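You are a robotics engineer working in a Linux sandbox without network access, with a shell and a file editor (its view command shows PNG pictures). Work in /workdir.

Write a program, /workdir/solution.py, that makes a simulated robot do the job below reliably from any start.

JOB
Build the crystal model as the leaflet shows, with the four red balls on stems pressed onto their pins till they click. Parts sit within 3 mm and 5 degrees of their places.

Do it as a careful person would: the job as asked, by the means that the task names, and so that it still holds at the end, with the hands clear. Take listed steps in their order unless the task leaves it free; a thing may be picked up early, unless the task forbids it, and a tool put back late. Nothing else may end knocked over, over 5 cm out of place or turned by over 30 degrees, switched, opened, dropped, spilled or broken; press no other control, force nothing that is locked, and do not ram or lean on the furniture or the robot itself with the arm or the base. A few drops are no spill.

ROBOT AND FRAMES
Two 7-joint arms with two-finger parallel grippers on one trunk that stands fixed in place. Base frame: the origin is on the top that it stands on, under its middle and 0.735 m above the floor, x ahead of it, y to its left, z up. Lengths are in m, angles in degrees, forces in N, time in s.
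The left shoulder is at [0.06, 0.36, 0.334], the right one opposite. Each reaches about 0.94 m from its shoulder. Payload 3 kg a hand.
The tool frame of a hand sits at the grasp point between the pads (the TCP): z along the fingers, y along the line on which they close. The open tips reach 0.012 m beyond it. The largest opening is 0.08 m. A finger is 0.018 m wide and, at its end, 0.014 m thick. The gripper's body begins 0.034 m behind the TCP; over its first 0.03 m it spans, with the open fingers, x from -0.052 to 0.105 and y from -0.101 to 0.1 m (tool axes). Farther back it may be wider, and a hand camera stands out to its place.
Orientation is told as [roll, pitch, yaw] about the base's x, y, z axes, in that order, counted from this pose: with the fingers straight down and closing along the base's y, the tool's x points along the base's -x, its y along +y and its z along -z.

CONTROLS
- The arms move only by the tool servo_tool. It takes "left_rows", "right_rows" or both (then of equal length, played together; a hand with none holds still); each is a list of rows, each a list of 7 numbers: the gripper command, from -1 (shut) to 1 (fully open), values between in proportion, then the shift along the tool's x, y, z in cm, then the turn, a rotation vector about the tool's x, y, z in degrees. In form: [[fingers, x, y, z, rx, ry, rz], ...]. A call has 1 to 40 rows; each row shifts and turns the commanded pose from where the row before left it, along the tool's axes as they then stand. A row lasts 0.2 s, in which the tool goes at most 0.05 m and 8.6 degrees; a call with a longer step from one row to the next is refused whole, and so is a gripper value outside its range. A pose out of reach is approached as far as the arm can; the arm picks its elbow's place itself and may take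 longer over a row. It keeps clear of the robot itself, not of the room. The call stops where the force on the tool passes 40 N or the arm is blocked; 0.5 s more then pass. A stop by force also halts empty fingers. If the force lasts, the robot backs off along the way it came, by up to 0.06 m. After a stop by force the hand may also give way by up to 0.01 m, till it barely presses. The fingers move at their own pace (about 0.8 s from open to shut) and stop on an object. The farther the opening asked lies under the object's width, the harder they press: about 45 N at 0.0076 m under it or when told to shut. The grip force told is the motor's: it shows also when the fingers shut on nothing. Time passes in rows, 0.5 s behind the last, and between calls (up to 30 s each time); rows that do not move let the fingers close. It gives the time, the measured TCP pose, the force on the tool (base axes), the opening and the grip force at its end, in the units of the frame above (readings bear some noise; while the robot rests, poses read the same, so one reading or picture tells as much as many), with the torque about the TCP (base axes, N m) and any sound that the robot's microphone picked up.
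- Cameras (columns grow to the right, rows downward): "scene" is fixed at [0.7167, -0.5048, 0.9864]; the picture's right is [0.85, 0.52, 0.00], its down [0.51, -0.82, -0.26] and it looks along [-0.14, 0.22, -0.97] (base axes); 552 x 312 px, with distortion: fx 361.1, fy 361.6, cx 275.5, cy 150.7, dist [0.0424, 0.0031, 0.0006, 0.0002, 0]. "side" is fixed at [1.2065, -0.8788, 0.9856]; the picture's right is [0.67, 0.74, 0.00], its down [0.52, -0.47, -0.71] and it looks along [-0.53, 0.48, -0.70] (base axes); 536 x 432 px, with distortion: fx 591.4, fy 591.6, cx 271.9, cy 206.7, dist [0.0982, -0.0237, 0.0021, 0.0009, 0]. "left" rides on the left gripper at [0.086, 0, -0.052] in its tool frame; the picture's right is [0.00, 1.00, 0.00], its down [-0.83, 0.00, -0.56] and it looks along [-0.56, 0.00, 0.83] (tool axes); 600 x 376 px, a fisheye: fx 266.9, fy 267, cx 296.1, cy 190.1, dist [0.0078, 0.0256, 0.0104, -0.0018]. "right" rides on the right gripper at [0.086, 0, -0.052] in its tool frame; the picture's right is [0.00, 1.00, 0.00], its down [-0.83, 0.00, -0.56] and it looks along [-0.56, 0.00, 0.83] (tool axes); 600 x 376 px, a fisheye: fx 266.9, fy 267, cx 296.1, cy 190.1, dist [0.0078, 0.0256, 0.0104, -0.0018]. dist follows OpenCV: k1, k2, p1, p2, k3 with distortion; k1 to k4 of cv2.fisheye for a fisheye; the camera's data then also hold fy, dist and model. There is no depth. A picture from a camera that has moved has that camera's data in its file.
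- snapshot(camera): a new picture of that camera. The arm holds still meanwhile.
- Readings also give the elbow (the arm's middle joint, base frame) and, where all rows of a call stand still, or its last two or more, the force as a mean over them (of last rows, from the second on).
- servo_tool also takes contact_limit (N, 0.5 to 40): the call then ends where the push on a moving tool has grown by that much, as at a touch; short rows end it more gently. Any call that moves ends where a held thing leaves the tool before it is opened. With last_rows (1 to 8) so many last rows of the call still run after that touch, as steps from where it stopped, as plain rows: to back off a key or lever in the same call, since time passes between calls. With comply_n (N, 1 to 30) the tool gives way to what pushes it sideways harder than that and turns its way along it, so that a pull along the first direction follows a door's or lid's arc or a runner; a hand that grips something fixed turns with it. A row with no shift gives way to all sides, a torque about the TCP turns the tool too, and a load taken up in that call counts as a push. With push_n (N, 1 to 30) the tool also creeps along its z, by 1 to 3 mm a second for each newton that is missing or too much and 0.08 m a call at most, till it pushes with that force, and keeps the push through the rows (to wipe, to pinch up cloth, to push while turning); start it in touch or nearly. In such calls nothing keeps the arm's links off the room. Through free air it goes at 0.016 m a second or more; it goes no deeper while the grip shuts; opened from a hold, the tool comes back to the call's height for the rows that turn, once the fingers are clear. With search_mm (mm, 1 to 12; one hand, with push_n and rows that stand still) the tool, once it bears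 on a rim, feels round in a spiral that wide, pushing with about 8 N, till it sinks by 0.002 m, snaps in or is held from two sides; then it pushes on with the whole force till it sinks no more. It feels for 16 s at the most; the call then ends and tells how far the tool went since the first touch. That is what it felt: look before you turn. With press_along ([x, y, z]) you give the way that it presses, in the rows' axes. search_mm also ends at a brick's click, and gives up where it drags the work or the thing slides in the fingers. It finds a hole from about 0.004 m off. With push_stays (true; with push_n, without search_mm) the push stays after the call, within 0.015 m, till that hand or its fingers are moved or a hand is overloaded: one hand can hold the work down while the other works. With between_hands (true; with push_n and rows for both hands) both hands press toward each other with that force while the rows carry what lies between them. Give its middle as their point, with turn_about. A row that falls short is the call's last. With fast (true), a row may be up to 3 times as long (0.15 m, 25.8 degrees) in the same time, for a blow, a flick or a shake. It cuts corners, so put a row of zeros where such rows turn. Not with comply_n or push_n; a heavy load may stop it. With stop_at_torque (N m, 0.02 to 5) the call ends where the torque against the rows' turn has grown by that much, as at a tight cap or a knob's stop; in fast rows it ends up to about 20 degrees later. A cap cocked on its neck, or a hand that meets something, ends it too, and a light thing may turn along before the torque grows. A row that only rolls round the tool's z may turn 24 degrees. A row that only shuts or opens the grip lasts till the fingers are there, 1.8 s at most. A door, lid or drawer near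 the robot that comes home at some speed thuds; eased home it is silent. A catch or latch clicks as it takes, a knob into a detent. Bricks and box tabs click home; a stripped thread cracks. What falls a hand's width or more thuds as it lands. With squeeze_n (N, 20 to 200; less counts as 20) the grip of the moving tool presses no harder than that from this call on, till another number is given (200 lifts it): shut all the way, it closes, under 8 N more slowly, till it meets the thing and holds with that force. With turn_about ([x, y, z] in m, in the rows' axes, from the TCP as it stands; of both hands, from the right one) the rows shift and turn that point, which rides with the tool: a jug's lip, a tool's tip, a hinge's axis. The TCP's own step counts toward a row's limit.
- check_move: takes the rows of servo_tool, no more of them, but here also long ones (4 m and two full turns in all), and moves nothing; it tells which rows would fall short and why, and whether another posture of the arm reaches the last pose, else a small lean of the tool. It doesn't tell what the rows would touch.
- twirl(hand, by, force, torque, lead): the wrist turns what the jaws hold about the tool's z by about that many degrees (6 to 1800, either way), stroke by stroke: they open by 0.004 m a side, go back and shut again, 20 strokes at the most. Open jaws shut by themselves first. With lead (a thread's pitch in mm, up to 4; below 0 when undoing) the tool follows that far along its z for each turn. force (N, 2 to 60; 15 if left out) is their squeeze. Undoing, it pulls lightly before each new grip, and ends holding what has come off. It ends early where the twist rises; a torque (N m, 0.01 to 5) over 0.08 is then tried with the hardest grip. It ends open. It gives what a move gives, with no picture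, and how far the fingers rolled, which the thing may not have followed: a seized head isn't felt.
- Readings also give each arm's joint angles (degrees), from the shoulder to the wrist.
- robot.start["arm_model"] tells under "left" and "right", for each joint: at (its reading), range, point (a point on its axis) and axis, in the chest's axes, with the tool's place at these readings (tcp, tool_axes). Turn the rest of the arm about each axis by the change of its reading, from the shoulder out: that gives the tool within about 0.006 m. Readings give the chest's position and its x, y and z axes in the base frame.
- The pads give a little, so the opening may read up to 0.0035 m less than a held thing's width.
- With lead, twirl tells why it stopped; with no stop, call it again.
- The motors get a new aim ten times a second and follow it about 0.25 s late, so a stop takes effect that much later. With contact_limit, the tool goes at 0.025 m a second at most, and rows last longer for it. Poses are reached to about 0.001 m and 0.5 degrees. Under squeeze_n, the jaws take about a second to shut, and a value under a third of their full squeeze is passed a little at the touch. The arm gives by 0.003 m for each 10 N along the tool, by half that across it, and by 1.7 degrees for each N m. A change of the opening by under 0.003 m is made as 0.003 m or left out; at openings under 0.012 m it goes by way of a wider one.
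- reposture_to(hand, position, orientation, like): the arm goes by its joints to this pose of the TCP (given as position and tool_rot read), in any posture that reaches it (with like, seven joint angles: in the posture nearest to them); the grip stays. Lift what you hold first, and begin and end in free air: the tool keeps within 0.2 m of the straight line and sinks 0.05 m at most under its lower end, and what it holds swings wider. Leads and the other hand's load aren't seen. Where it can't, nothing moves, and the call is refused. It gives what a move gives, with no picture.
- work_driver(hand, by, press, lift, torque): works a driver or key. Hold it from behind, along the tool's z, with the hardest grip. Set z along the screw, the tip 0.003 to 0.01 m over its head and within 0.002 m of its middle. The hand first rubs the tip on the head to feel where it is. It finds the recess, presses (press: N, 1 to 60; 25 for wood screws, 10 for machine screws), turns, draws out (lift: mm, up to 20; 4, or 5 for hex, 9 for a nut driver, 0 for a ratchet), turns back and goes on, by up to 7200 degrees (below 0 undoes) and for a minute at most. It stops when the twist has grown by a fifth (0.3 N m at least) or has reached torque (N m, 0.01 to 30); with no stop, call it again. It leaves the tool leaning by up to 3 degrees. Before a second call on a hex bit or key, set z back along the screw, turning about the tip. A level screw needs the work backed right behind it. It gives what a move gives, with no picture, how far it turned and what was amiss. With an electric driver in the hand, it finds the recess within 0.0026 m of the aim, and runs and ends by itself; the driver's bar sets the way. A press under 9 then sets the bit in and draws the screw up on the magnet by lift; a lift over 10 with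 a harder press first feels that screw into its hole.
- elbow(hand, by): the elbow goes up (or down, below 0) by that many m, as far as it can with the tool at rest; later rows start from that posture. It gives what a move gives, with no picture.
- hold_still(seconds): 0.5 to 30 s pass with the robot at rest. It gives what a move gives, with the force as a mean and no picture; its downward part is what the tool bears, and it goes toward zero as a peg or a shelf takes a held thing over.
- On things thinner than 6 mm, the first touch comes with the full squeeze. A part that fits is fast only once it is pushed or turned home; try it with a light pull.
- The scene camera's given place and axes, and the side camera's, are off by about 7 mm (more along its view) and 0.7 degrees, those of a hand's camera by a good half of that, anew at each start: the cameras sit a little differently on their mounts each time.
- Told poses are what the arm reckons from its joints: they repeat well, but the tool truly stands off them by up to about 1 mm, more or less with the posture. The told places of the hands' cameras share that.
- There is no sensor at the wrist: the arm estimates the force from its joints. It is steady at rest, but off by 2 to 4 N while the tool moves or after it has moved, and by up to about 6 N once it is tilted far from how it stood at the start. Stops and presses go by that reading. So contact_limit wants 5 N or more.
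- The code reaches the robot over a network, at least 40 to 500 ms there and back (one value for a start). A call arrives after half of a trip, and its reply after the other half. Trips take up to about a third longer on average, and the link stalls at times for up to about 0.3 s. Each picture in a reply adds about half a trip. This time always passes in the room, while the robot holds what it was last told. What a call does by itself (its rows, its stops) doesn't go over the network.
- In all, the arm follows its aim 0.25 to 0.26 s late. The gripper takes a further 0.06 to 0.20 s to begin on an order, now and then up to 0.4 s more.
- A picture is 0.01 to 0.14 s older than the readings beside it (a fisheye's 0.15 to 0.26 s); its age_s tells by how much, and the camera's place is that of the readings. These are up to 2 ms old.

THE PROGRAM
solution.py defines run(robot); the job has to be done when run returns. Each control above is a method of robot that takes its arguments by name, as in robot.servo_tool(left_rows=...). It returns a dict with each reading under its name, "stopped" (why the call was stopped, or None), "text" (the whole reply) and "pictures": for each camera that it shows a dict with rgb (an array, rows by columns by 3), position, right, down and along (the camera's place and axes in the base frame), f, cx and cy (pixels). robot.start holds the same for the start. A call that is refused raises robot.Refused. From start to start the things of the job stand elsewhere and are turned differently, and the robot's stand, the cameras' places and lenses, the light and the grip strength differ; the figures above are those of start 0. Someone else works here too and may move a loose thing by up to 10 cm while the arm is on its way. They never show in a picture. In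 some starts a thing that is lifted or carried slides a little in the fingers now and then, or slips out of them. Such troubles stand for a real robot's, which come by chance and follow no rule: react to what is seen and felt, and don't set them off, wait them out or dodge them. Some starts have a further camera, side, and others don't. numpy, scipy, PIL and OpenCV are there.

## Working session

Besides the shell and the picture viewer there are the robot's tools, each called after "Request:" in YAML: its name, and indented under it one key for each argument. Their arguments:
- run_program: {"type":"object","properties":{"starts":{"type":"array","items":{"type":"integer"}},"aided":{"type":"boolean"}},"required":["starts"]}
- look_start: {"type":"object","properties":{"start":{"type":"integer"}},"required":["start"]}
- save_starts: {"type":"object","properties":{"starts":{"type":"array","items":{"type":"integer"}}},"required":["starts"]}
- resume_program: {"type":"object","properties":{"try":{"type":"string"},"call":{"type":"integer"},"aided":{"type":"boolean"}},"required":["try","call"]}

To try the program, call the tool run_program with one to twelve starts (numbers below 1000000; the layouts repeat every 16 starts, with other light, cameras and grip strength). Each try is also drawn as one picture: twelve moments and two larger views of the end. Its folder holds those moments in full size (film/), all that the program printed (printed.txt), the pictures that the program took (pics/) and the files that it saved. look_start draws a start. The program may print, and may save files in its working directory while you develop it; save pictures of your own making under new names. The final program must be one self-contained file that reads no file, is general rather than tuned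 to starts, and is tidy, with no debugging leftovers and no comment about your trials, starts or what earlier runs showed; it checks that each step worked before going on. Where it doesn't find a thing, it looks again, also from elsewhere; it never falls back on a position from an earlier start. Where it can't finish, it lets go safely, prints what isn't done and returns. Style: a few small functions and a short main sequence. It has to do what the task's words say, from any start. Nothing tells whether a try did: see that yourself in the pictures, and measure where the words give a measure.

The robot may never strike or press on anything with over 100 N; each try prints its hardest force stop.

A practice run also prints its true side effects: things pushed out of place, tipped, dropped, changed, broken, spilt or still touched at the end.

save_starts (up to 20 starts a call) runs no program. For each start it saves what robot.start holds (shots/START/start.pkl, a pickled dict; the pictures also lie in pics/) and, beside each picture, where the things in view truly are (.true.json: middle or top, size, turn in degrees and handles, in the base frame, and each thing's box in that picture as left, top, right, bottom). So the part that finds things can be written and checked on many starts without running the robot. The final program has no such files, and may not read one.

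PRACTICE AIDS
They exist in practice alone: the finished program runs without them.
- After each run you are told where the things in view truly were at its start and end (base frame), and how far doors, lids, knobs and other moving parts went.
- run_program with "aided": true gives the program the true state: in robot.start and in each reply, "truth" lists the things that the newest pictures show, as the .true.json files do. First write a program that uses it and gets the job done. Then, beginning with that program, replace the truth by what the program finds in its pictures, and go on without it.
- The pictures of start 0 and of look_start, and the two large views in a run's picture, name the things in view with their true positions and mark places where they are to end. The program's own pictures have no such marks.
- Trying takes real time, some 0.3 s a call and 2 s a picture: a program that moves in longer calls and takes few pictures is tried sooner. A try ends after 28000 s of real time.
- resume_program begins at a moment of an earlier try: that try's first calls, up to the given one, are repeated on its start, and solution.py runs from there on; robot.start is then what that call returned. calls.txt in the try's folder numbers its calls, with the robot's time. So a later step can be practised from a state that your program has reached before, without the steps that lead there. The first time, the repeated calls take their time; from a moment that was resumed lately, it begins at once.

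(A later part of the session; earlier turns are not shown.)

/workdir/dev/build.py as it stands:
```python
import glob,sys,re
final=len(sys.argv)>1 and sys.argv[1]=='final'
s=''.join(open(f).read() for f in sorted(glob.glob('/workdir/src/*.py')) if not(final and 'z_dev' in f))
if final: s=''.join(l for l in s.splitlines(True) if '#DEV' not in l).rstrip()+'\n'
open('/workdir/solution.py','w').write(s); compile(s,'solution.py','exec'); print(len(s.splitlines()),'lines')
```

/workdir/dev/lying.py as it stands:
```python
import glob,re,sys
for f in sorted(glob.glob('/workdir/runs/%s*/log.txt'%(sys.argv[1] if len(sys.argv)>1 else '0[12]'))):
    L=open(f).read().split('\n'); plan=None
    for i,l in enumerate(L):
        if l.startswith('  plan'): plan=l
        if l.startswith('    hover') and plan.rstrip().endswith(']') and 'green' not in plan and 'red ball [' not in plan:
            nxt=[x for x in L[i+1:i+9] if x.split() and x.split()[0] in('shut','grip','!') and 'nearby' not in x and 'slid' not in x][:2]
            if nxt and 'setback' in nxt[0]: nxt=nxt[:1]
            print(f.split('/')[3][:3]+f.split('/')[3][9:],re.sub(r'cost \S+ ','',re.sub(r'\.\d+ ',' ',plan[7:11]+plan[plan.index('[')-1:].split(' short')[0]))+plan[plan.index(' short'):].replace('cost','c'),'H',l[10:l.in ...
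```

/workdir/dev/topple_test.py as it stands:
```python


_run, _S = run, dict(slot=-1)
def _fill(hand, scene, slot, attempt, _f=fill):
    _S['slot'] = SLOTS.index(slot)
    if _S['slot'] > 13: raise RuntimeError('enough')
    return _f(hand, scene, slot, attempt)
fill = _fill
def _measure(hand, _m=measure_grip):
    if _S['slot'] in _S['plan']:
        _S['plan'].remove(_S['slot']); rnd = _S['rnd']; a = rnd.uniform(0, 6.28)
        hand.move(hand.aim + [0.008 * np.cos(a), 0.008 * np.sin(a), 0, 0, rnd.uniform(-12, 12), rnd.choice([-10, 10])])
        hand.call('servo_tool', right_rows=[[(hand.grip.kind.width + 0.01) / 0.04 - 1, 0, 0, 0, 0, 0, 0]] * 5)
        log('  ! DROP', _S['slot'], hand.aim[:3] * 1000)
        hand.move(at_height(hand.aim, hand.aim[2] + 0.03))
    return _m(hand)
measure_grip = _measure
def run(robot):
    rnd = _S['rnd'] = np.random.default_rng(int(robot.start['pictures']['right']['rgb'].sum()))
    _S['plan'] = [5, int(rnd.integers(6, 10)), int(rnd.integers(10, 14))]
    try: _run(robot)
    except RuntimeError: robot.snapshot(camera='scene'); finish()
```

```bash
cd /workdir && python3 dev/build.py && cat dev/topple_test.py >> solution.py
```

```text
1424 lines
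```

Request:
run_program:
  starts: [100,103,106,107,108,109]

```text
start 100: the program ran to its end; ended at 1638 s after 762 calls; force stops 0; side effects: none; picture: runs/023_start100/film.png
truly, at the start (base frame, m): strontium ball middle [0.705, -0.329, 0.027], turned -3.0 degrees; spacer tube middle [0.204, -0.291, 0.044], turned -8.0 degrees; strontium ball middle [0.709, -0.257, 0.027], turned -3.0 degrees; strontium ball middle [0.777, -0.332, 0.027], turned -3.0 degrees; spacer tube middle [0.252, -0.298, 0.044], turned -8.0 degrees; strontium ball middle [0.781, -0.261, 0.027], turned -3.0 degrees; strontium ball middle [0.849, -0.336, 0.027], turned -3.0 degrees; spacer tube middle [0.349, -0.311, 0.044], turned -8.0 degrees; strontium ball middle [0.853, -0.264, 0.027], turned -3.0 degrees; strontium ball middle [0.921, -0.34, 0.027], turned -3.0 degrees; spacer tube middle [0.398, -0.318, 0.044], turned -8.0 degrees; strontium ball middle [0.925, -0.268, 0.027], turned -3.0 degrees; oxygen ball middle [0.713, -0.185, 0.022], turned -3.0 degrees; oxygen ball middle [0.785, -0.189, 0.022], turned -3.0 degrees; titanium ball middle [0.301, -0.305, 0.049], turned -8.0 degrees; oxygen stem middle [0.218, -0.212, 0.053], turned 82.0 degrees
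truly, at the end (base frame, m): strontium ball middle [0.496, -0.184, 0.041], turned 24.0 degrees; spacer tube middle [0.204, -0.291, 0.044], turned -8.0 degrees; strontium ball middle [0.606, -0.185, 0.041], turned 19.0 degrees; strontium ball middle [0.496, -0.295, 0.041], turned 7.0 degrees; spacer tube middle [0.783, -0.224, 0.044], turned 31.0 degrees; strontium ball middle [0.606, -0.295, 0.041], turned 21.0 degrees; strontium ball middle [0.849, -0.336, 0.027], turned -3.0 degrees; spacer tube middle [0.349, -0.311, 0.044], turned -8.0 degrees; strontium ball middle [0.853, -0.264, 0.027], turned -3.0 degrees; strontium ball middle [0.921, -0.34, 0.027], turned -3.0 degrees; spacer tube middle [0.398, -0.318, 0.044], turned -8.0 degrees; strontium ball middle [0.925, -0.268, 0.027], turned -3.0 degrees; oxygen ball middle [0.55, -0.24, 0.041], turned 14.0 degrees; oxygen ball middle [0.785, -0.189, 0.022], turned -3.0 degrees; titanium ball middle [0.55, -0.24, 0.096], turned -13.0 degrees; oxygen stem middle [0.495, -0.24, 0.067], turned -23.0 degrees
Setback: the blue ball is not in the fingers.
Setback: the blue ball has to be gripped another way.
Setback: the blue ball did not go on its post.
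Setback: the blue ball did not go on its post.
Setback: the red ball on a stem is not in the fingers.
Setback: no red ball on a stem is where the hand can take it.
Setback: no red ball on a stem is where the hand can take it.
Setback: no red ball on a stem is where the hand can take it.
Setback: no red ball on a stem is where the hand can take it.
Setback: no red ball on a stem is where the hand can take it.
Setback: no red ball on a stem is where the hand can take it.
Setback: no red ball on a stem is where the hand can take it.
Setback: no red ball on a stem is where the hand can take it.
Setback: no red ball on a stem is where the hand can take it.
Setback: no red ball on a stem is where the hand can take it.
Not done, since no red ball on a stem is where the hand can take it. Still to go on: red ball on a stem, spacer tube, spacer tube, spacer tube, spacer tube, red ball, green ball, green ball, green ball, green ball

start 103: the program ran to its end; ended at 1156 s after 555 calls; force stops 0; side effects: none; picture: runs/023_start103/film.png
truly, at the start (base frame, m): strontium ball middle [0.72, -0.294, 0.027], turned -2.0 degrees; spacer tube middle [0.168, -0.322, 0.044], turned -6.0 degrees; strontium ball middle [0.723, -0.222, 0.027], turned -2.0 degrees; strontium ball middle [0.792, -0.296, 0.027], turned -2.0 degrees; spacer tube middle [0.217, -0.326, 0.044], turned -6.0 degrees; strontium ball middle [0.795, -0.224, 0.027], turned -2.0 degrees; strontium ball middle [0.864, -0.298, 0.027], turned -2.0 degrees; spacer tube middle [0.315, -0.336, 0.044], turned -6.0 degrees; strontium ball middle [0.867, -0.226, 0.027], turned -2.0 degrees; strontium ball middle [0.936, -0.301, 0.027], turned -2.0 degrees; spacer tube middle [0.363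, -0.34, 0.044], turned -6.0 degrees; strontium ball middle [0.939, -0.229, 0.027], turned -2.0 degrees; oxygen ball middle [0.725, -0.15, 0.022], turned -2.0 degrees; oxygen ball middle [0.797, -0.152, 0.022], turned -2.0 degrees; titanium ball middle [0.266, -0.331, 0.049], turned -6.0 degrees; oxygen stem middle [0.179, -0.242, 0.053], turned 84.0 degrees
truly, at the end (base frame, m): strontium ball middle [0.495, -0.184, 0.041], turned 7.0 degrees; spacer tube middle [0.168, -0.322, 0.044], turned -6.0 degrees; strontium ball middle [0.605, -0.185, 0.041], turned 16.0 degrees; strontium ball middle [0.494, -0.295, 0.041], turned 3.0 degrees; spacer tube middle [0.217, -0.326, 0.044], turned -6.0 degrees; strontium ball middle [0.605, -0.295, 0.041], turned 17.0 degrees; strontium ball middle [0.864, -0.298, 0.027], turned -2.0 degrees; spacer tube middle [0.315, -0.336, 0.044], turned -6.0 degrees; strontium ball middle [0.867, -0.226, 0.027], turned -2.0 degrees; strontium ball middle [0.936, -0.301, 0.027], turned -2.0 degrees; spacer tube middle [0.363, -0.34, 0.044], turned -6.0 degrees; strontium ball middle [0.939, -0.229, 0.027], turned -2.0 degrees; oxygen ball middle [0.55, -0.239, 0.041], turned 12.0 degrees; oxygen ball middle [0.797, -0.152, 0.022], turned -2.0 degrees; titanium ball middle [0.55, -0.239, 0.096], turned 73.0 degrees; oxygen stem middle [0.605, -0.24, 0.067], turned 39.0 degrees
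Setback: the blue ball is not in the fingers.
Setback: the red ball on a stem is not in the fingers.
Setback: the red ball on a stem has to be gripped another way.
Setback: no red ball on a stem is where the hand can take it.
Setback: no red ball on a stem is where the hand can take it.
Setback: no red ball on a stem is where the hand can take it.
Setback: no red ball on a stem is where the hand can take it.
Setback: no red ball on a stem is where the hand can take it.
Setback: no red ball on a stem is where the hand can take it.
Setback: no red ball on a stem is where the hand can take it.
Setback: no red ball on a stem is where the hand can take it.
Setback: no red ball on a stem is where the hand can take it.
Setback: no red ball on a stem is where the hand can take it.
Not done, since no red ball on a stem is where the hand can take it. Still to go on: red ball on a stem, spacer tube, spacer tube, spacer tube, spacer tube, red ball, green ball, green ball, green ball, green ball

start 106: the program ran to its end; ended at 910 s after 435 calls; force stops 0; side effects: cm centre on the floor; picture: runs/023_start106/film.png
truly, at the start (base frame, m): strontium ball middle [0.7, -0.373, 0.027], turned 2.0 degrees; spacer tube middle [0.17, -0.274, 0.044], turned -25.0 degrees; strontium ball middle [0.698, -0.301, 0.027], turned 2.0 degrees; strontium ball middle [0.772, -0.37, 0.027], turned 2.0 degrees; spacer tube middle [0.214, -0.295, 0.044], turned -25.0 degrees; strontium ball middle [0.77, -0.298, 0.027], turned 2.0 degrees; strontium ball middle [0.844, -0.367, 0.027], turned 2.0 degrees; spacer tube middle [0.303, -0.336, 0.044], turned -25.0 degrees; strontium ball middle [0.842, -0.295, 0.027], turned 2.0 degrees; strontium ball middle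 [0.916, -0.365, 0.027], turned 2.0 degrees; spacer tube middle [0.347, -0.357, 0.044], turned -25.0 degrees; strontium ball middle [0.914, -0.293, 0.027], turned 2.0 degrees; oxygen ball middle [0.695, -0.229, 0.022], turned 2.0 degrees; oxygen ball middle [0.767, -0.226, 0.022], turned 2.0 degrees; titanium ball middle [0.258, -0.316, 0.049], turned -25.0 degrees; oxygen stem middle [0.206, -0.203, 0.053], turned 65.0 degrees
truly, at the end (base frame, m): 
Setback: the green ball is not in the fingers.
Setback: the blue ball is not in the fingers.
Setback: the blue ball is not in the fingers.
Setback: no blue ball is where the hand can take it.
Setback: no blue ball is where the hand can take it.
Setback: no blue ball is where the hand can take it.
Setback: no blue ball is where the hand can take it.
Setback: no blue ball is where the hand can take it.
Setback: no blue ball is where the hand can take it.
Setback: no blue ball is where the hand can take it.
Setback: no blue ball is where the hand can take it.
Not done, since no blue ball is where the hand can take it. Still to go on: blue ball, red ball on a stem, red ball on a stem, red ball on a stem, red ball on a stem, spacer tube, spacer tube, spacer tube, spacer tube, red ball, green ball, green ball, green ball, green ball

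start 107: the program ran to its end; ended at 1337 s after 558 calls; force stops 0; side effects: none; picture: runs/023_start107/film.png
truly, at the start (base frame, m): strontium ball middle [0.72, -0.326, 0.027], turned 8.0 degrees; spacer tube middle [0.199, -0.3, 0.044], turned 23.0 degrees; strontium ball middle [0.709, -0.255, 0.027], turned 8.0 degrees; strontium ball middle [0.791, -0.316, 0.027], turned 8.0 degrees; spacer tube middle [0.244, -0.281, 0.044], turned 23.0 degrees; strontium ball middle [0.781, -0.245, 0.027], turned 8.0 degrees; strontium ball middle [0.862, -0.306, 0.027], turned 8.0 degrees; spacer tube middle [0.334, -0.243, 0.044], turned 23.0 degrees; strontium ball middle [0.852, -0.234, 0.027], turned 8.0 degrees; strontium ball middle [0.933, -0.295, 0.027], turned 8.0 degrees; spacer tube middle [0.38, -0.224, 0.044], turned 23.0 degrees; strontium ball middle [0.923, -0.224, 0.027], turned 8.0 degrees; oxygen ball middle [0.699, -0.183, 0.022], turned 8.0 degrees; oxygen ball middle [0.77, -0.173, 0.022], turned 8.0 degrees; titanium ball middle [0.289, -0.262, 0.049], turned 23.0 degrees; oxygen stem middle [0.171, -0.225, 0.053], turned 113.0 degrees
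truly, at the end (base frame, m): strontium ball middle [0.495, -0.185, 0.041], turned 21.0 degrees; spacer tube middle [0.496, -0.294, 0.096], turned 62.0 degrees; strontium ball middle [0.605, -0.185, 0.041], turned 28.0 degrees; strontium ball middle [0.605, -0.295, 0.041], turned 22.0 degrees; spacer tube middle [0.605, -0.295, 0.096], turned -52.0 degrees; strontium ball middle [0.496, -0.294, 0.041], turned 14.0 degrees; strontium ball middle [0.862, -0.306, 0.027], turned 8.0 degrees; spacer tube middle [0.605, -0.184, 0.096], turned 46.0 degrees; strontium ball middle [0.852, -0.234, 0.027], turned 8.0 degrees; strontium ball middle [0.933, -0.295, 0.027], turned 8.0 degrees; spacer tube middle [0.496, -0.185, 0.096], turned 46.0 degrees; strontium ball middle [0.923, -0.224, 0.027], turned 8.0 degrees; oxygen ball middle [0.55, -0.24, 0.041], turned 41.0 degrees; oxygen ball middle [0.341, -0.199, 0.022], turned -96.0 degrees; titanium ball middle [0.55, -0.239, 0.096], turned 92.0 degrees; oxygen stem middle [0.55, -0.295, 0.067], turned -144.0 degrees
Setback: the blue ball is not in the fingers.
Setback: the red ball on a stem is no longer where it was.
Setback: the red ball on a stem is not in the fingers.
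Setback: the red ball on a stem has to be gripped another way.
Setback: the spacer tube is not in the fingers.

start 108: the program ran to its end; ended at 2946 s after 1315 calls; force stops 0; side effects: none; picture: runs/023_start108/film.png
truly, at the start (base frame, m): strontium ball middle [0.717, -0.313, 0.027], turned -20.0 degrees; spacer tube middle [0.193, -0.278, 0.044], turned -26.0 degrees; strontium ball middle [0.742, -0.246, 0.027], turned -20.0 degrees; strontium ball middle [0.785, -0.338, 0.027], turned -20.0 degrees; spacer tube middle [0.237, -0.3, 0.044], turned -26.0 degrees; strontium ball middle [0.809, -0.27, 0.027], turned -20.0 degrees; strontium ball middle [0.852, -0.363, 0.027], turned -20.0 degrees; spacer tube middle [0.325, -0.342, 0.044], turned -26.0 degrees; strontium ball middle [0.877, -0.295, 0.027], turned -20.0 degrees; strontium ball middle [0.92, -0.387, 0.027], turned -20.0 degrees; spacer tube middle [0.37, -0.363, 0.044], turned -26.0 degrees; strontium ball middle [0.945, -0.319, 0.027], turned -20.0 degrees; oxygen ball middle [0.766, -0.178, 0.022], turned -20.0 degrees; oxygen ball middle [0.834, -0.203, 0.022], turned -20.0 degrees; titanium ball middle [0.281, -0.321, 0.049], turned -26.0 degrees; oxygen stem middle [0.23, -0.207, 0.053], turned 64.0 degrees
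truly, at the end (base frame, m): strontium ball middle [0.495, -0.184, 0.041], turned 5.0 degrees; spacer tube middle [0.193, -0.278, 0.044], turned -26.0 degrees; strontium ball middle [0.605, -0.185, 0.041], turned 16.0 degrees; strontium ball middle [0.495, -0.295, 0.041], turned 7.0 degrees; spacer tube middle [0.374, -0.276, 0.044], turned -27.0 degrees; strontium ball middle [0.605, -0.294, 0.041], turned 5.0 degrees; strontium ball middle [0.852, -0.363, 0.027], turned -20.0 degrees; spacer tube middle [0.797, -0.299, 0.015], turned 24.0 degrees; strontium ball middle [0.877, -0.295, 0.027], turned -20.0 degrees; strontium ball middle [0.92, -0.387, 0.027], turned -20.0 degrees; spacer tube middle [0.731, -0.278, 0.044], turned 147.0 degrees; strontium ball middle [0.945, -0.319, 0.027], turned -20.0 degrees; oxygen ball middle [0.536, -0.281, 0.036], turned -64.0 degrees; oxygen ball middle [0.834, -0.203, 0.022], turned -20.0 degrees; titanium ball middle [0.551, -0.209, 0.039], turned 89.0 degrees; oxygen stem middle [0.495, -0.24, 0.067], turned -24.0 degrees
Setback: the blue ball is not in the fingers.
Setback: the blue ball has to be gripped another way.
Setback: the blue ball has to be gripped another way.
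Setback: the blue ball has to be gripped another way.
Setback: the red ball on a stem is not in the fingers.
Setback: the red ball on a stem did not go on its post.
Setback: the red ball on a stem has to be gripped another way.
Setback: the red ball on a stem did not go on its post.
Setback: the red ball on a stem did not go on its post.
Setback: no red ball on a stem is where the hand can take it.
Setback: no red ball on a stem is where the hand can take it.
Setback: no red ball on a stem is where the hand can take it.
Setback: no red ball on a stem is where the hand can take it.
Setback: no red ball on a stem is where the hand can take it.
Setback: no red ball on a stem is where the hand can take it.
Setback: no red ball on a stem is where the hand can take it.
Setback: no red ball on a stem is where the hand can take it.
Setback: no red ball on a stem is where the hand can take it.
Setback: no red ball on a stem is where the hand can take it.
Not done, since no red ball on a stem is where the hand can take it. Still to go on: red ball on a stem, spacer tube, spacer tube, spacer tube, spacer tube, red ball, green ball, green ball, green ball, green ball

start 109: the program ran to its end; ended at 999 s after 487 calls; force stops 0; side effects: none; picture: runs/023_start109/film.png
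truly, at the start (base frame, m): strontium ball middle [0.691, -0.382, 0.027], turned 2.0 degrees; spacer tube middle [0.211, -0.268, 0.044], turned -2.0 degrees; strontium ball middle [0.688, -0.31, 0.027], turned 2.0 degrees; strontium ball middle [0.762, -0.38, 0.027], turned 2.0 degrees; spacer tube middle [0.26, -0.27, 0.044], turned -2.0 degrees; strontium ball middle [0.76, -0.308, 0.027], turned 2.0 degrees; strontium ball middle [0.834, -0.377, 0.027], turned 2.0 degrees; spacer tube middle [0.358, -0.273, 0.044], turned -2.0 degrees; strontium ball middle [0.832, -0.305, 0.027], turned 2.0 degrees; strontium ball middle [0.906, -0.374, 0.027], turned 2.0 degrees; spacer tube middle [0.407, -0.274, 0.044], turned -2.0 degrees; strontium ball middle [0.904, -0.302, 0.027], turned 2.0 degrees; oxygen ball middle [0.685, -0.238, 0.022], turned 2.0 degrees; oxygen ball middle [0.757, -0.236, 0.022], turned 2.0 degrees; titanium ball middle [0.309, -0.271, 0.049], turned -2.0 degrees; oxygen stem middle [0.217, -0.188, 0.053], turned 88.0 degrees
truly, at the end (base frame, m): strontium ball middle [0.605, -0.295, 0.041], turned 21.0 degrees; spacer tube middle [0.211, -0.268, 0.044], turned -2.0 degrees; strontium ball middle [0.495, -0.184, 0.041], turned 25.0 degrees; strontium ball middle [0.495, -0.295, 0.041], turned 20.0 degrees; spacer tube middle [0.26, -0.27, 0.044], turned -2.0 degrees; strontium ball middle [0.605, -0.184, 0.041], turned 13.0 degrees; strontium ball middle [0.834, -0.377, 0.027], turned 2.0 degrees; spacer tube middle [0.358, -0.273, 0.044], turned -2.0 degrees; strontium ball middle [0.832, -0.305, 0.027], turned 2.0 degrees; strontium ball middle [0.906, -0.374, 0.027], turned 2.0 degrees; spacer tube middle [0.407, -0.274, 0.044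], turned -2.0 degrees; strontium ball middle [0.904, -0.302, 0.027], turned 2.0 degrees; oxygen ball middle [0.685, -0.238, 0.022], turned 2.0 degrees; oxygen ball middle [0.549, -0.24, 0.041], turned 41.0 degrees; titanium ball middle [0.551, -0.239, 0.096], turned 28.0 degrees; oxygen stem middle [0.256, -0.042, 0.012], turned 160.0 degrees
Setback: the blue ball is not in the fingers.
Setback: the red ball on a stem is not in the fingers.
Setback: no red ball on a stem is where the hand can take it.
Setback: no red ball on a stem is where the hand can take it.
Setback: no red ball on a stem is where the hand can take it.
Setback: no red ball on a stem is where the hand can take it.
Setback: no red ball on a stem is where the hand can take it.
Setback: no red ball on a stem is where the hand can take it.
Setback: no red ball on a stem is where the hand can take it.
Setback: no red ball on a stem is where the hand can take it.
Setback: no red ball on a stem is where the hand can take it.
Not done, since no red ball on a stem is where the hand can take it. Still to go on: red ball on a stem, spacer tube, spacer tube, spacer tube, spacer tube, red ball, green ball, green ball, green ball, green ball
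```

```bash
cd /workdir && python3 dev/build.py && python3 dev/anom.py 023 108 | grep -v -e 'survey' | uniq | sed 's/stopped in row//; s/the force on the tool change/F/' | cut -c1-150 | head -70; grep -e '^==' -e filled runs/023_start108/log.txt | head -30 | cut -c1-30 | tr '\n' ';'
```

```text
1424 lines
===== 023_start108 slots 10 real time 4.94e+03 cpu 819 | e it. Still to go on: red ball on a stem, spacer tube, spacer tube, spacer tube, spacer tube,
5 blue t=217  blue ball [282.0 -320.6 81.0] [-4.9 30.0 0.0] short 0 
   #16 ! DROP 5 [288.4 -325.2 141.4]
   #16 ! setback: Setback the blue ball is not in the fingers
   #16 ! aside spacer tube [371.0 -362.7 66.0]
   #18 ! parking 6.68 [730.8 -277.7 67.0] [-83.1 0.45 0.03] [0.00 0.00 1.00]
   #18 ! aside spacer tube [326.5 -341.7 66.0]
   #20 ! parking 7.02 [778.0 -258.7 66.1] [68.1 30.8 -0.03] [0.00 -0.00 1.00]
   #22 ! parking 131 [795.1 -160.3 35.1] [-77.1 29.7 0.0] [-0.23 0.97 -0.00]
   #22 ! setback: Setback the blue ball has to be gripped another way
   #24 ! parking 124 [852.6 -247.6 28.1] [-20.8 -15.9 0.0] [0.94 -0.35 0.00]
   #24 ! setback: Setback the blue ball has to be gripped another way
   #25 grip [0.65 -0.60 1.1] axis [-0.00 -0.24 -0.07] share 0.333 gap 13
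   #26 ! parking 12.2 [336.6 -302.8 80.3] [-78.1 90.2 -0.26] [-0.00 -0.00 1.00]
   #26 ! setback: Setback the blue ball has to be gripped another way
7 red t=719  red ball on a stem [345.0 -261.9 82.0] [34.0 0.00 10.0] short 0 
   #34 ! DROP 7 [338.1 -265.0 142.4]
   #34 ! setback: Setback the red ball on a stem is not in the fingers
   #35 grip [0.13 1.1 0.27] axis [-0.22 -0.04 0.01] share 0.398 gap 29.9
   #44 move [494.0 -239.9 79.5] [134.9 -0.43 -17.6]  None None [6.3 -4.6 26.7] [69.6 20.1 -47.0 145.5 83.6 20.5 -188.2]
   #45 move [496.2 -236.9 78.5] [134.9 -1.1 -17.5]  None None [5.4 -3.3 23.9] [69.4 20.8 -47.1 145.0 82.4 22.0 -187.0]
   #47 move [497.4 -240.3 78.2] [134.9 -0.82 -17.6]  None None [3.9 -4.5 16.7] [71.0 22.3 -48.9 144.7 83.8 22.9 -188.1]
   #49 move [493.5 -236.0 77.9] [135.1 0.87 -17.2]  None None [5.3 -4.9 17.0] [72.2 22.4 -48.0 145.2 85.5 20.2 -188.0]
   #49 ! setback: Setback the red ball on a stem did not go on its post
   #49 ! parking 7.04 [754.6 -213.0 78.9] [-78.0 0.70 -17.2] [-0.00 -0.00 1.00]
   #51 ! parking 56.4 [374.0 -276.1 82.1] [-45.0 30.0 0.23] [0.00 0.00 1.00]
   #51 ! setback: Setback the red ball on a stem has to be gripped another way
8 red t=1.29e+03  red ball on a stem [392.5 -169.2 14.5] [92.9 29.4 -0.00] short 5.46 
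   #59 down to 108 of 96
   #71 down to 111 of 96
   #71 ! setback: Setback the red ball on a stem did not go on its post
   #75 move [606.5 -239.8 115.3] [179.8 -61.6 -7.1]   21 F None [2.0 -4.9 0.20] [7.8 57.4 -0.40 58.7 12.7 124.5 -175
   #81 plate [0.15 0.02] -0.185 share 0.42
   #85 plate [0.01 -0.16] -0.222 share 0.378
   #86 plate [-0.03 0.09] 0.0996 share 0.432
   #86 ! setback: Setback the red ball on a stem did not go on its post
   #86 ! parking 117 [281.5 -286.8 26.2] [-35.4 28.0 0.0] [0.69 -0.72 0.00]
9 red t=2.01e+03  red ball on a stem [281.4 -289.9 21.0] [-55.6 43.8 -0.00] short 10 
   #90 ! aside spacer tube [238.4 -299.2 66.0]
   #90 drift [37.7 9.7]
   #92 ! parking 56.4 [374.1 -275.4 66.4] [135.0 35.4 0.27] [-0.00 -0.00 1.00]
   #92 ! setback: Setback no red ball on a stem is where the hand can take it
   #92 ! aside spacer tube [376.4 -275.6 66.0]
   #94 ! parking 56.4 [373.0 -275.2 66.9] [-45.0 0.22 -0.10] [-0.00 -0.00 1.00]
   #94 ! setback: Setback no red ball on a stem is where the hand can take it
   #94 ! aside spacer tube [374.2 -273.5 66.0]
   #96 ! parking 56.4 [372.7 -275.1 67.3] [-45.0 0.04 -0.29] [-0.00 -0.00 1.00]
   #96 ! setback: Setback no red ball on a stem is where the hand can take it
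   #96 filled 0.431
   #96 ! aside spacer tube [373.2 -274.6 66.0]
   #96 ! nearby 0.531 0.641
   #98 ! parking 56.4 [372.9 -275.5 66.5] [-45.0 0.72 0.06] [0.00 0.00 1.00]
   #98 ! setback: Setback no red ball on a stem is where the hand can take it
   #98 ! aside spacer tube [374.1 -275.2 66.0]
   #99 ! slid [0.52 -0.13 -10.4] 0.453 0.516
   #99 grip [-0.08 -0.53 10.6] axis [0.31 0.34 0.00] share 0.516 gap 13.4
   #100 ! parking 56.4 [374.2 -275.5 76.6] [-75.0 -0.24 0.31] [0.00 0.00 1.00]
   #100 ! setback: Setback no red ball on a stem is where the hand can take it
   #100 filled 0.407
   #100 ! aside spacer tube [376.3 -276.5 66.0]
   #101 ! slid [0.39 0.95 -16.7] 0.438 0.656
   #101 grip [-0.66 -0.10 16.4] axis [0.49 -0.48 0.00] share 0.656 gap 13.1
   #102 ! parking 56.4 [373.6 -275.3 82.4] [-75.0 0.58 0.39] [0.00 0.00 1.00]
   #102 ! setback: Setback no red ball on a stem is where the hand can take it
   #102 filled 0.401
   #102 ! aside spacer tube [375.0 -274.3 66.0]
   #104 ! parking 56.4 [372.4 -275.7 66.1] [-45.0 0.51 0.19] [0.00 0.00 1.00]
   #104 ! setback: Setback no red ball on a stem is where the hand can take it
   #104 ! aside spacer tube [373.1 -275.5 66.0]
   #106 ! parking 56.4 [373.4 -275.3 66.5] [-45.0 0.59 -0.17] [-0.00 -0.00 1.00]
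== 0 red ball Post(x=0.0, y=0.;    filled 0.906;== 1 green ball Post(x=-0.055,;    filled 0.797;== 2 green ball Post(x=0.055, ;    filled 0.828;== 3 green ball Post(x=-0.055,;    filled 0.891;== 4 green ball Post(x=0.055, ;    filled 0.906;== 5 blue ball Post(x=0.0, y=0;    filled 0.292;    filled 0.336;    filled 0.301;    filled 0.287;    filled 0.641;== 6 red ball on a stem Post(x;    filled 0.842;== 7 red ball on a stem Post(x;    filled 0.184;    filled 0.172;    filled 0.246;    filled 0.947;== 8 red ball on a stem Post(x;    filled 0.143;    filled 0.92;== 9 red ball on a stem Post(x;    filled 0.325;    filled 0.351;    filled 0.431;
```

View /workdir/runs/023_start108/film.png

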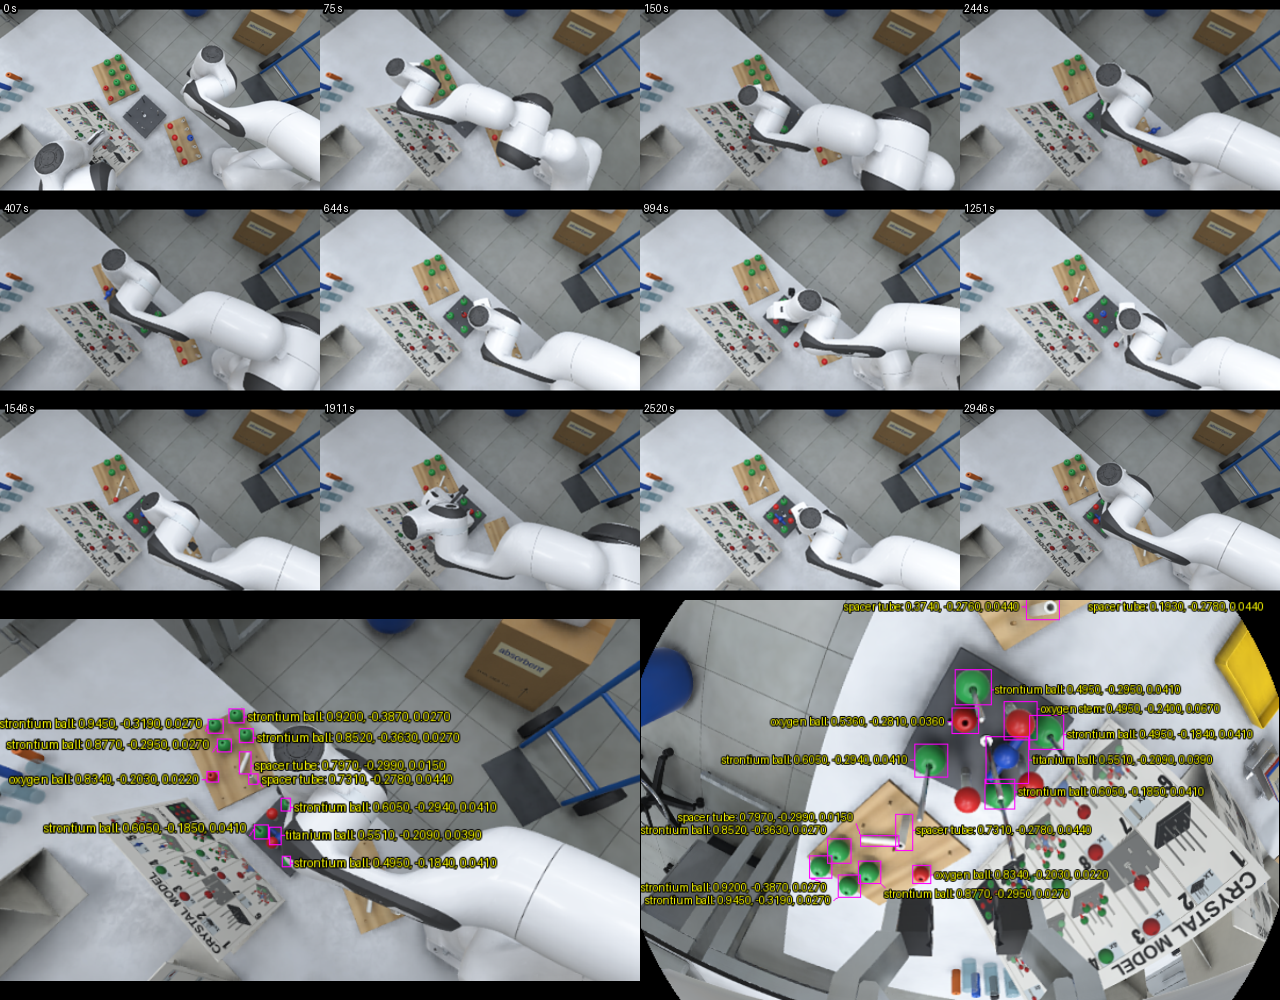

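```bash
cd /workdir && awk '/^== 8/{f=1} /^== 9/{f=0} f' runs/023_start108/log.txt | grep -e setting -e 'down to' -e press -e '#' -e 'move' -e side -e thud | grep -v -e '#.*grip' | cut -c1-170 | sed 's/stopped in row.*changed//' | tail -32; python3 - <<'E'
import cv2,numpy as np
ns=(59,70,75,81,86,88)
ims=[cv2.putText(cv2.resize(cv2.imread(f'/workdir/runs/023_start108/o{n:03d}.jpg'),None,fx=.45,fy=.45),str(n),(5,20),0,.7,(0,255,255),2) for n in ns]
cv2.imwrite('/workdir/tmp/m.png',np.vstack([np.hstack(ims[i:i+3]) for i in(0,3)]))
E
```

```text
    press 86.7 87.2 [1.5 -5.5 -1.1] None
    press 84.7 84.7 [0.70 -5.7 -1.4] None
    press 82.7 83.6 [0.50 -5.9 1.6] None
    press 80.7 83.1 [2.9 -4.6 5.9] None
    press 78.7 82.7 [3.9 -4.7 7.0] None
  setting 3.6 180 0.096
    move [607.4 -238.7 261.8] [179.8 -62.1 -7.2] miss [0.54 -0.48 -0.38] [-0.11 -0.30 -0.34] None thud [0.50 -6.0 -1.6] [6.3 54.0 1.5 51.3 13.8 136.0 -172.1]
    down to 97.1 of 96 [1.7 -4.8 -1.5]
    press 92.8 93.3 [1.2 -6.1 -0.70] None
    press 90.8 91 [1.2 -3.3 -1.9] None
    press 88.8 88.8 [0.90 -4.2 -2.3] None
    press 86.8 87.1 [0.80 -4.4 -1.9] None
    press 84.8 84.8 [1.4 -4.9 -0.60] None
    press 82.8 83.6 [0.50 -5.0 0.10] None
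    press 80.8 83.1 [1.6 -5.6 2.9] None
    press 78.8 82.4 [3.5 -4.7 7.2] None
    down to 96.9 of 96 [1.0 -4.6 -1.1]
    press 92.7 92.5 [0.50 -5.2 -1.4] None
    press 90.7 90.3 [1.2 -3.4 -1.5] None
    press 88.7 88.9 [1.3 -4.6 -2.0] None
    press 86.7 86.7 [1.4 -5.5 -1.4] None
    press 84.7 84.8 [0.40 -5.5 -0.90] None
    press 82.7 84 [1.0 -5.2 5.4] None
    press 80.7 83.5 [4.0 -5.7 7.7] None
    press 78.7 82.7 [5.2 -5.6 9.7] None
      #87 hover
  setting 1.44 180 0.096
    down to 97.1 of 96 [1.1 -7.0 1.4]
    press 99.8 102 [0.80 -7.2 5.0] None
    press 97.8 102 [1.9 -6.3 8.1] None
    move [612.7 -239.8 95.8] [180.0 -59.9 -1.4] miss [0.24 -0.14 4.7] [0.04 -0.17 -0.16] None snap [-1.8 -8.2 13.2] [-2.6 66.6 20.7 54.6 -4.2 119.7 -164.2]
    press 95.8 100 [-1.8 -8.2 13.2] snap
```

View /workdir/tmp/m.png

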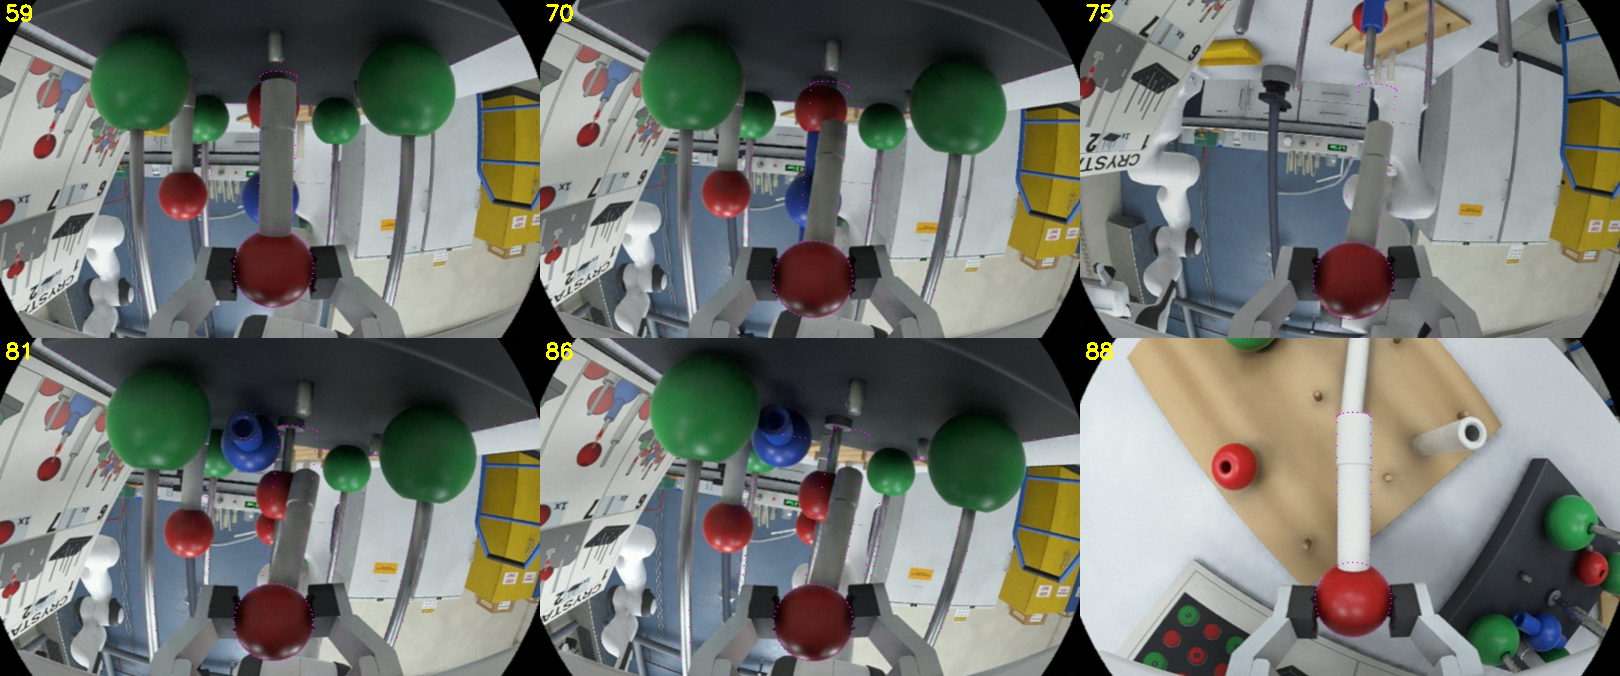

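```bash
cd /workdir && python3 dev/anom.py 023 100 103 106 107 109 | grep -v -e 'survey' -e 'filled' | sed 's/stopped in row//; s/the force on the tool change.*/F/; s/! setback: Setback//' | cut -c1-130 | uniq | awk '!/ move /' ; for s in 100 103 109; do echo $s; tail -22 runs/023_start$s/log.txt | grep -e '   red' -e survey| cut -c1-90; done; python3 dev/lying.py 023_start106 | cut -c1-200
```

```text
===== 023_start100 slots 10 real time 2.61e+03 cpu 438 | e it. Still to go on: red ball on a stem, spacer tube, spacer tube, space
0 red t=44.5  red ball [712.2 -185.2 21.5] [60.0 -0.0 0.0] short 3.01 
   #3 down to 176 of 136
5 blue t=224  blue ball [300.1 -304.5 81.0] [28.0 20.0 -0.00] short 0 
   #17 ! DROP 5 [292.4 -302.6 141.1]
   #17  the blue ball is not in the fingers
   #17 ! aside red ball on a stem [216.8 -212.0 82.0]
   #19 ! parking 5.26 [711.7 -224.1 82.5] [-47.9 38.9 0.80] [0.00 0.00 1.00]
   #19 ! aside red ball on a stem [279.7 -220.8 82.0]
   #21 ! parking 6.08 [743.8 -258.7 82.7] [-81.6 -0.01 -14.5] [-0.00 -0.00 1.00]
   #21 ! aside red ball on a stem [342.4 -229.6 82.0]
   #23 ! parking 7.03 [707.1 -293.3 82.3] [35.9 0.15 0.19] [-0.00 0.00 1.00]
   #23 ! aside spacer tube [252.1 -297.9 66.0]
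   #25 ! parking 8.47 [782.7 -225.0 66.9] [70.6 30.5 -0.28] [0.00 -0.00 1.00]
   #27 ! parking 111 [237.0 -245.7 29.3] [67.3 30.1 0.0] [-0.38 -0.92 0.00]
   #27  the blue ball has to be gripped another way
   #27 hover [0.17 -0.11 -0.00] share 0.432
   #30 down to 208 of 156
   #31 down to 188 of 156
   #32 down to 208 of 156
   #33 down to 210 of 156
   #34 down to 207 of 156
   #35 down to 207 of 156
   #36 down to 238 of 156
   #38 down to 215 of 156
   #38  the blue ball did not go on its post
   #39 down to 211 of 156
   #40 down to 238 of 156
   #41 down to 213 of 156
   #42 down to 209 of 156
   #43 down to 209 of 156
   #44 down to 210 of 156
   #45 down to 238 of 156
   #47 down to 210 of 156
   #47  the blue ball did not go on its post
   #47 ! parking 6.73 [371.3 -270.9 80.6] [75.5 -45.5 -0.13] [0.00 -0.00 1.00]
6 red t=842  red ball on a stem [405.1 -238.2 82.0] [19.4 -0.0 0.0] short 0 
   #51 ! DROP 6 [411.2 -232.0 141.6]
   #51  the red ball on a stem is not in the fingers
9 red t=1.08e+03  red ball on a stem [743.5 -260.0 82.0] [38.3 -0.0 0.0] short 0 
   #63  no red ball on a stem is where the hand can take it
===== 023_start103 slots 10 real time 1.72e+03 cpu 287 | e it. Still to go on: red ball on a stem, spacer tube, spacer tube, space
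5 blue t=213  blue ball [265.9 -330.6 81.0] [23.1 30.0 0.00] short 0 
   #16 ! DROP 5 [258.6 -332.9 140.7]
   #16  the blue ball is not in the fingers
6 red t=322  red ball on a stem [368.1 -259.9 82.0] [48.0 -0.0 0.0] short 0 
   #20 ! DROP 6 [366.5 -267.1 141.9]
   #20  the red ball on a stem is not in the fingers
7 red t=449  red ball on a stem [242.0 -247.6 82.0] [46.7 30.0 0.0] short 0 
   #26 ! parking 5.39 [721.6 -257.0 81.2] [-81.1 30.2 0.75] [0.00 0.00 1.00]
   #26  the red ball on a stem has to be gripped another way
9 red t=637  red ball on a stem [178.5 -241.6 82.0] [45.0 50.0 0.0] short 0 
   #34  no red ball on a stem is where the hand can take it
===== 023_start106 slots 6 real time 1.36e+03 cpu 225 | , red ball on a stem, red ball on a stem, spacer tube, spacer tube, spacer
1 green t=98.6  green ball [698.3 -300.9 27.0] [50.3 -0.0 0.0] short 0 
   #4  the green ball is not in the fingers
5 blue t=298  blue ball [259.1 -315.9 81.0] [-2.5 30.0 0.00] short 0 
   #17 ! DROP 5 [259.6 -307.4 140.7]
   #17  the blue ball is not in the fingers
   #17 ! aside spacer tube [347.9 -357.5 66.0]
   #19 ! parking 4.87 [696.2 -265.3 67.6] [-21.5 10.4 0.38] [0.00 0.00 1.00]
   #19 ! aside spacer tube [303.2 -336.8 66.0]
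   #21 ! parking 5.68 [732.1 -229.1 66.1] [71.1 35.2 0.36] [-0.00 0.00 1.00]
   #23 ! parking 13.7 [766.1 -269.6 82.0] [67.8 -60.0 -0.07] [0.00 -0.00 1.00]
   #23  the blue ball is not in the fingers
   #23  no blue ball is where the hand can take it
===== 023_start107 slots 15 real time 2.05e+03 cpu 240 | 
5 blue t=255  blue ball [289.8 -262.5 81.0] [38.0 20.0 0.0] short 0 
   #16 ! DROP 5 [291.2 -269.6 141.0]
   #16  the blue ball is not in the fingers
   #16 ! aside red ball on a stem [229.5 -199.9 82.0]
   #18 ! parking 5.19 [708.6 -221.3 86.9] [-77.7 -0.70 -29.4] [-0.00 -0.00 1.00]
   #18 ! aside red ball on a stem [288.2 -176.4 82.0]
   #20 ! parking 5.93 [745.9 -250.6 81.8] [-80.9 -0.18 -10.7] [-0.00 -0.00 1.00]
7 red t=527  red ball on a stem [705.2 -219.8 82.0] [-2.7 -0.0 0.0] short 0 
   #27 hover [-0.49 2.0 0.00] share 0.177
   #28  the red ball on a stem is no longer where it was
8 red t=660  red ball on a stem [170.8 -224.9 82.0] [50.6 50.0 0.0] short 0 
   #33 ! DROP 8 [163.6 -225.5 141.8]
   #33  the red ball on a stem is not in the fingers
   #35 ! parking 7.08 [715.8 -293.0 81.9] [-84.0 89.9 -15.5] [-0.00 -0.00 1.00]
   #35  the red ball on a stem has to be gripped another way
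9 red t=926  red ball on a stem [199.4 -199.1 21.7] [205.1 -27.2 0.00] short 10 
   #39 ! aside spacer tube [245.3 -281.4 66.0]
   #41 ! parking 5.17 [705.3 -219.8 67.1] [-47.7 30.5 0.12] [0.00 0.00 1.00]
11 spacer t=1.07e+03  spacer tube [705.2 -219.8 66.0] [42.3 -0.0 0.0] short 0 
   #49 ! DROP 11 [701.6 -226.7 126.2]
   #49  the spacer tube is not in the fingers
13 spacer t=1.25e+03  spacer tube [718.5 -178.4 14.2] [78.2 40.2 0.00] short 24.2 
   #55 ! aside red ball [771.6 -174.0 21.5]
   #57 ! parking 8.29 [342.3 -199.5 24.1] [-60.1 0.00 0.06] [0.00 0.00 1.00]
===== 023_start109 slots 10 real time 1.57e+03 cpu 251 | e it. Still to go on: red ball on a stem, spacer tube, spacer tube, space
5 blue t=219  blue ball [308.8 -271.8 81.0] [34.5 20.0 0.00] short 0 
   #16 ! DROP 5 [302.0 -270.3 141.3]
   #16  the blue ball is not in the fingers
9 red t=469  red ball on a stem [215.7 -188.8 82.0] [32.7 50.0 0.00] short 0 
   #32 ! DROP 9 [216.3 -179.7 141.9]
   #32  the red ball on a stem is not in the fingers
   #32  no red ball on a stem is where the hand can take it
100
     red 0 1.49
   red ball on a stem [466.4 -239.9 36.4] [0.93 -0.20 0.31]
     red 1.28 0.212
   red ball [784.1 -189.0 21.2] [-0.00 -0.01 1.00]
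  ! survey 9 10 False
103
  ! survey 9 10 False
     red 0.0467 1.37
   red ball on a stem [420.0 -225.9 14.2] [-0.03 1.00 0.05]
     red 0.64 0.0887
   red ball [798.0 -150.8 20.8] [-0.01 -0.01 1.00]
  ! survey 9 10 False
109
  ! survey 9 10 False
     red 1.57 0.292
   red ball [685.1 -239.1 20.2] [0.02 -0.01 1.00]
     red 0.111 0.388
   red ball on a stem [252.1 -69.6 10.7] [-0.01 -1.00 0.09]
  ! survey 9 10 False
023106 blue [270 -358 17.1] [42 29 15.0] short 8.19 c 106 room 4.65 [0.74 0.67 0.02] H [0.35 0.57 -0.01] 0.807 | shut [-4.4 -2.0 7.3 grip [-3.1 0.01 7.2]
```

```bash
cd /workdir && awk '/parking 13.7/{f=1} f' runs/023_start106/log.txt | head -5 | cut -c1-260; grep -B12 'parking 13.7' runs/023_start106/log.txt | grep -v '#' | cut -c1-200; awk '/^== 0/{f=1} /^== 1/{f=0} f' runs/023_start100/log.txt | grep -v '#' | cut -c1-200;  python3 - <<'E'
import cv2,numpy as np
ns=((100,30),(100,36),(107,28))
ims=[cv2.putText(cv2.resize(cv2.imread(f'/workdir/runs/023_start{s}/o{n:03d}.jpg'),None,fx=.45,fy=.45),str(n),(5,20),0,.7,(0,255,255),2) for s,n in ns]
cv2.imwrite('/workdir/tmp/m.png',np.hstack(ims))
E
```

```text
  ! parking 13.7 [766.1 -269.6 82.0] [67.8 -60.0 -0.07] [0.00 -0.00 1.00]
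    move [766.1 -269.6 107.0] [67.8 -60.0 -0.07] miss [-480.8 -87.2 133.3] [-25.0 88.6 15.0] stopped in row 5 (right hand): the held thing left the tool; thud [-0.90 -1.2 2.6] [-5.6 -31.0 11.9 161.0 -1.6 80.6 -43.0]
    move [285.3 -356.8 240.3] [42.8 28.7 14.9] miss [0.10 0.0 -0.20] [0.02 0.12 0.07] None thud, thud, thud [-0.50 -0.70 1.8] [-5.6 -30.9 12.0 160.9 -1.6 80.7 -43.0]
  ! setback: Setback the blue ball is not in the fingers
    elbow [13.4 3.1] [2.8 0.61] 1.2
  ! parking 5.68 [732.1 -229.1 66.1] [71.1 35.2 0.36] [-0.00 0.00 1.00]
  plan blue ball [270.1 -358.7 17.1] [42.7 29.0 15.0] short 8.19 cost 106 room 4.65 [0.74 0.67 0.02]
    elbow [12.4 0.60] [12.4 0.59] 1.2
    elbow [12.4 0.59] [12.4 0.56] 1.1
    elbow [12.4 0.56] [12.4 0.59] 1.2
    drift [12.6 0.45]
    hover [0.35 0.57 -0.01] share 0.807 q [-7.5 -3.9 12.6 168.3 -8.1 47.4 -34.8]
    shut [-4.4 -2.0 7.3] [-0.20 0.60 1.3] drift [9.7 3.0]
    grip [-3.1 0.01 7.2] axis [-0.02 -0.12 0.03] share 0.616 gap 13
  setting inf 0 0
  ! parking 13.7 [766.1 -269.6 82.0] [67.8 -60.0 -0.07] [0.00 -0.00 1.00]
== 0 red ball Post(x=0.0, y=0.0, tip=0.1645) t 44.5
  plan red ball [712.2 -185.2 21.5] [60.0 -0.0 0.0] short 3.01 cost 8.09 room 7.23 
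    elbow [6.6 2.6] [1.4 0.79] 0.9
    drift [1.7 0.83]
    hover [-0.80 -0.07 -0.01] share 0.719 q [13.5 40.9 1.7 96.7 -1.6 42.6 -44.1]
    shut [1.5 0.70 2.4] [1.1 0.50 0.80] drift [1.7 1.1]
    grip [1.9 1.1 2.2] axis [0.33 -0.15 0.00] share 0.797 gap 30.2
  setting 3.07 75 0.136
    grip [1.3 1.1 2.5] axis [-0.21 -0.27 -0.00] share 0.766 gap 30.2
    plate [-0.11 0.09] -0.0291 share 0.846
    miss [0.15 -0.16 -17.1] [0.05 0.23 -0.28]
    move [550.6 -238.9 139.9] [75.0 0.43 0.12] miss [0.35 0.36 38.3] [-0.05 -0.03 -0.12] stopped in row 4 (right hand): the force on the tool changed None [0.40 1.8 -0.20] [10.6 6.6 3.3 135.7 -1.1 38.
    down to 176 of 136 [0.40 1.8 -0.20]
    grip [1.4 1.1 2.7] axis [-0.24 -0.26 -0.00] share 0.734 gap 30.2
    plate [-0.26 0.24] 0.0014 share 0.883
    miss [-0.73 -1.3 -0.39] [0.15 0.29 -0.13]
    down to 138 of 136 [-0.20 1.6 2.8]
    move [550.0 -239.7 140.4] [75.2 0.74 -0.16] miss [-0.09 0.24 0.15] [0.22 0.06 -0.04] None thud [-0.20 1.4 2.9] [10.7 11.2 3.1 136.5 -2.6 32.6 -59.4]
    filled 0.891
```

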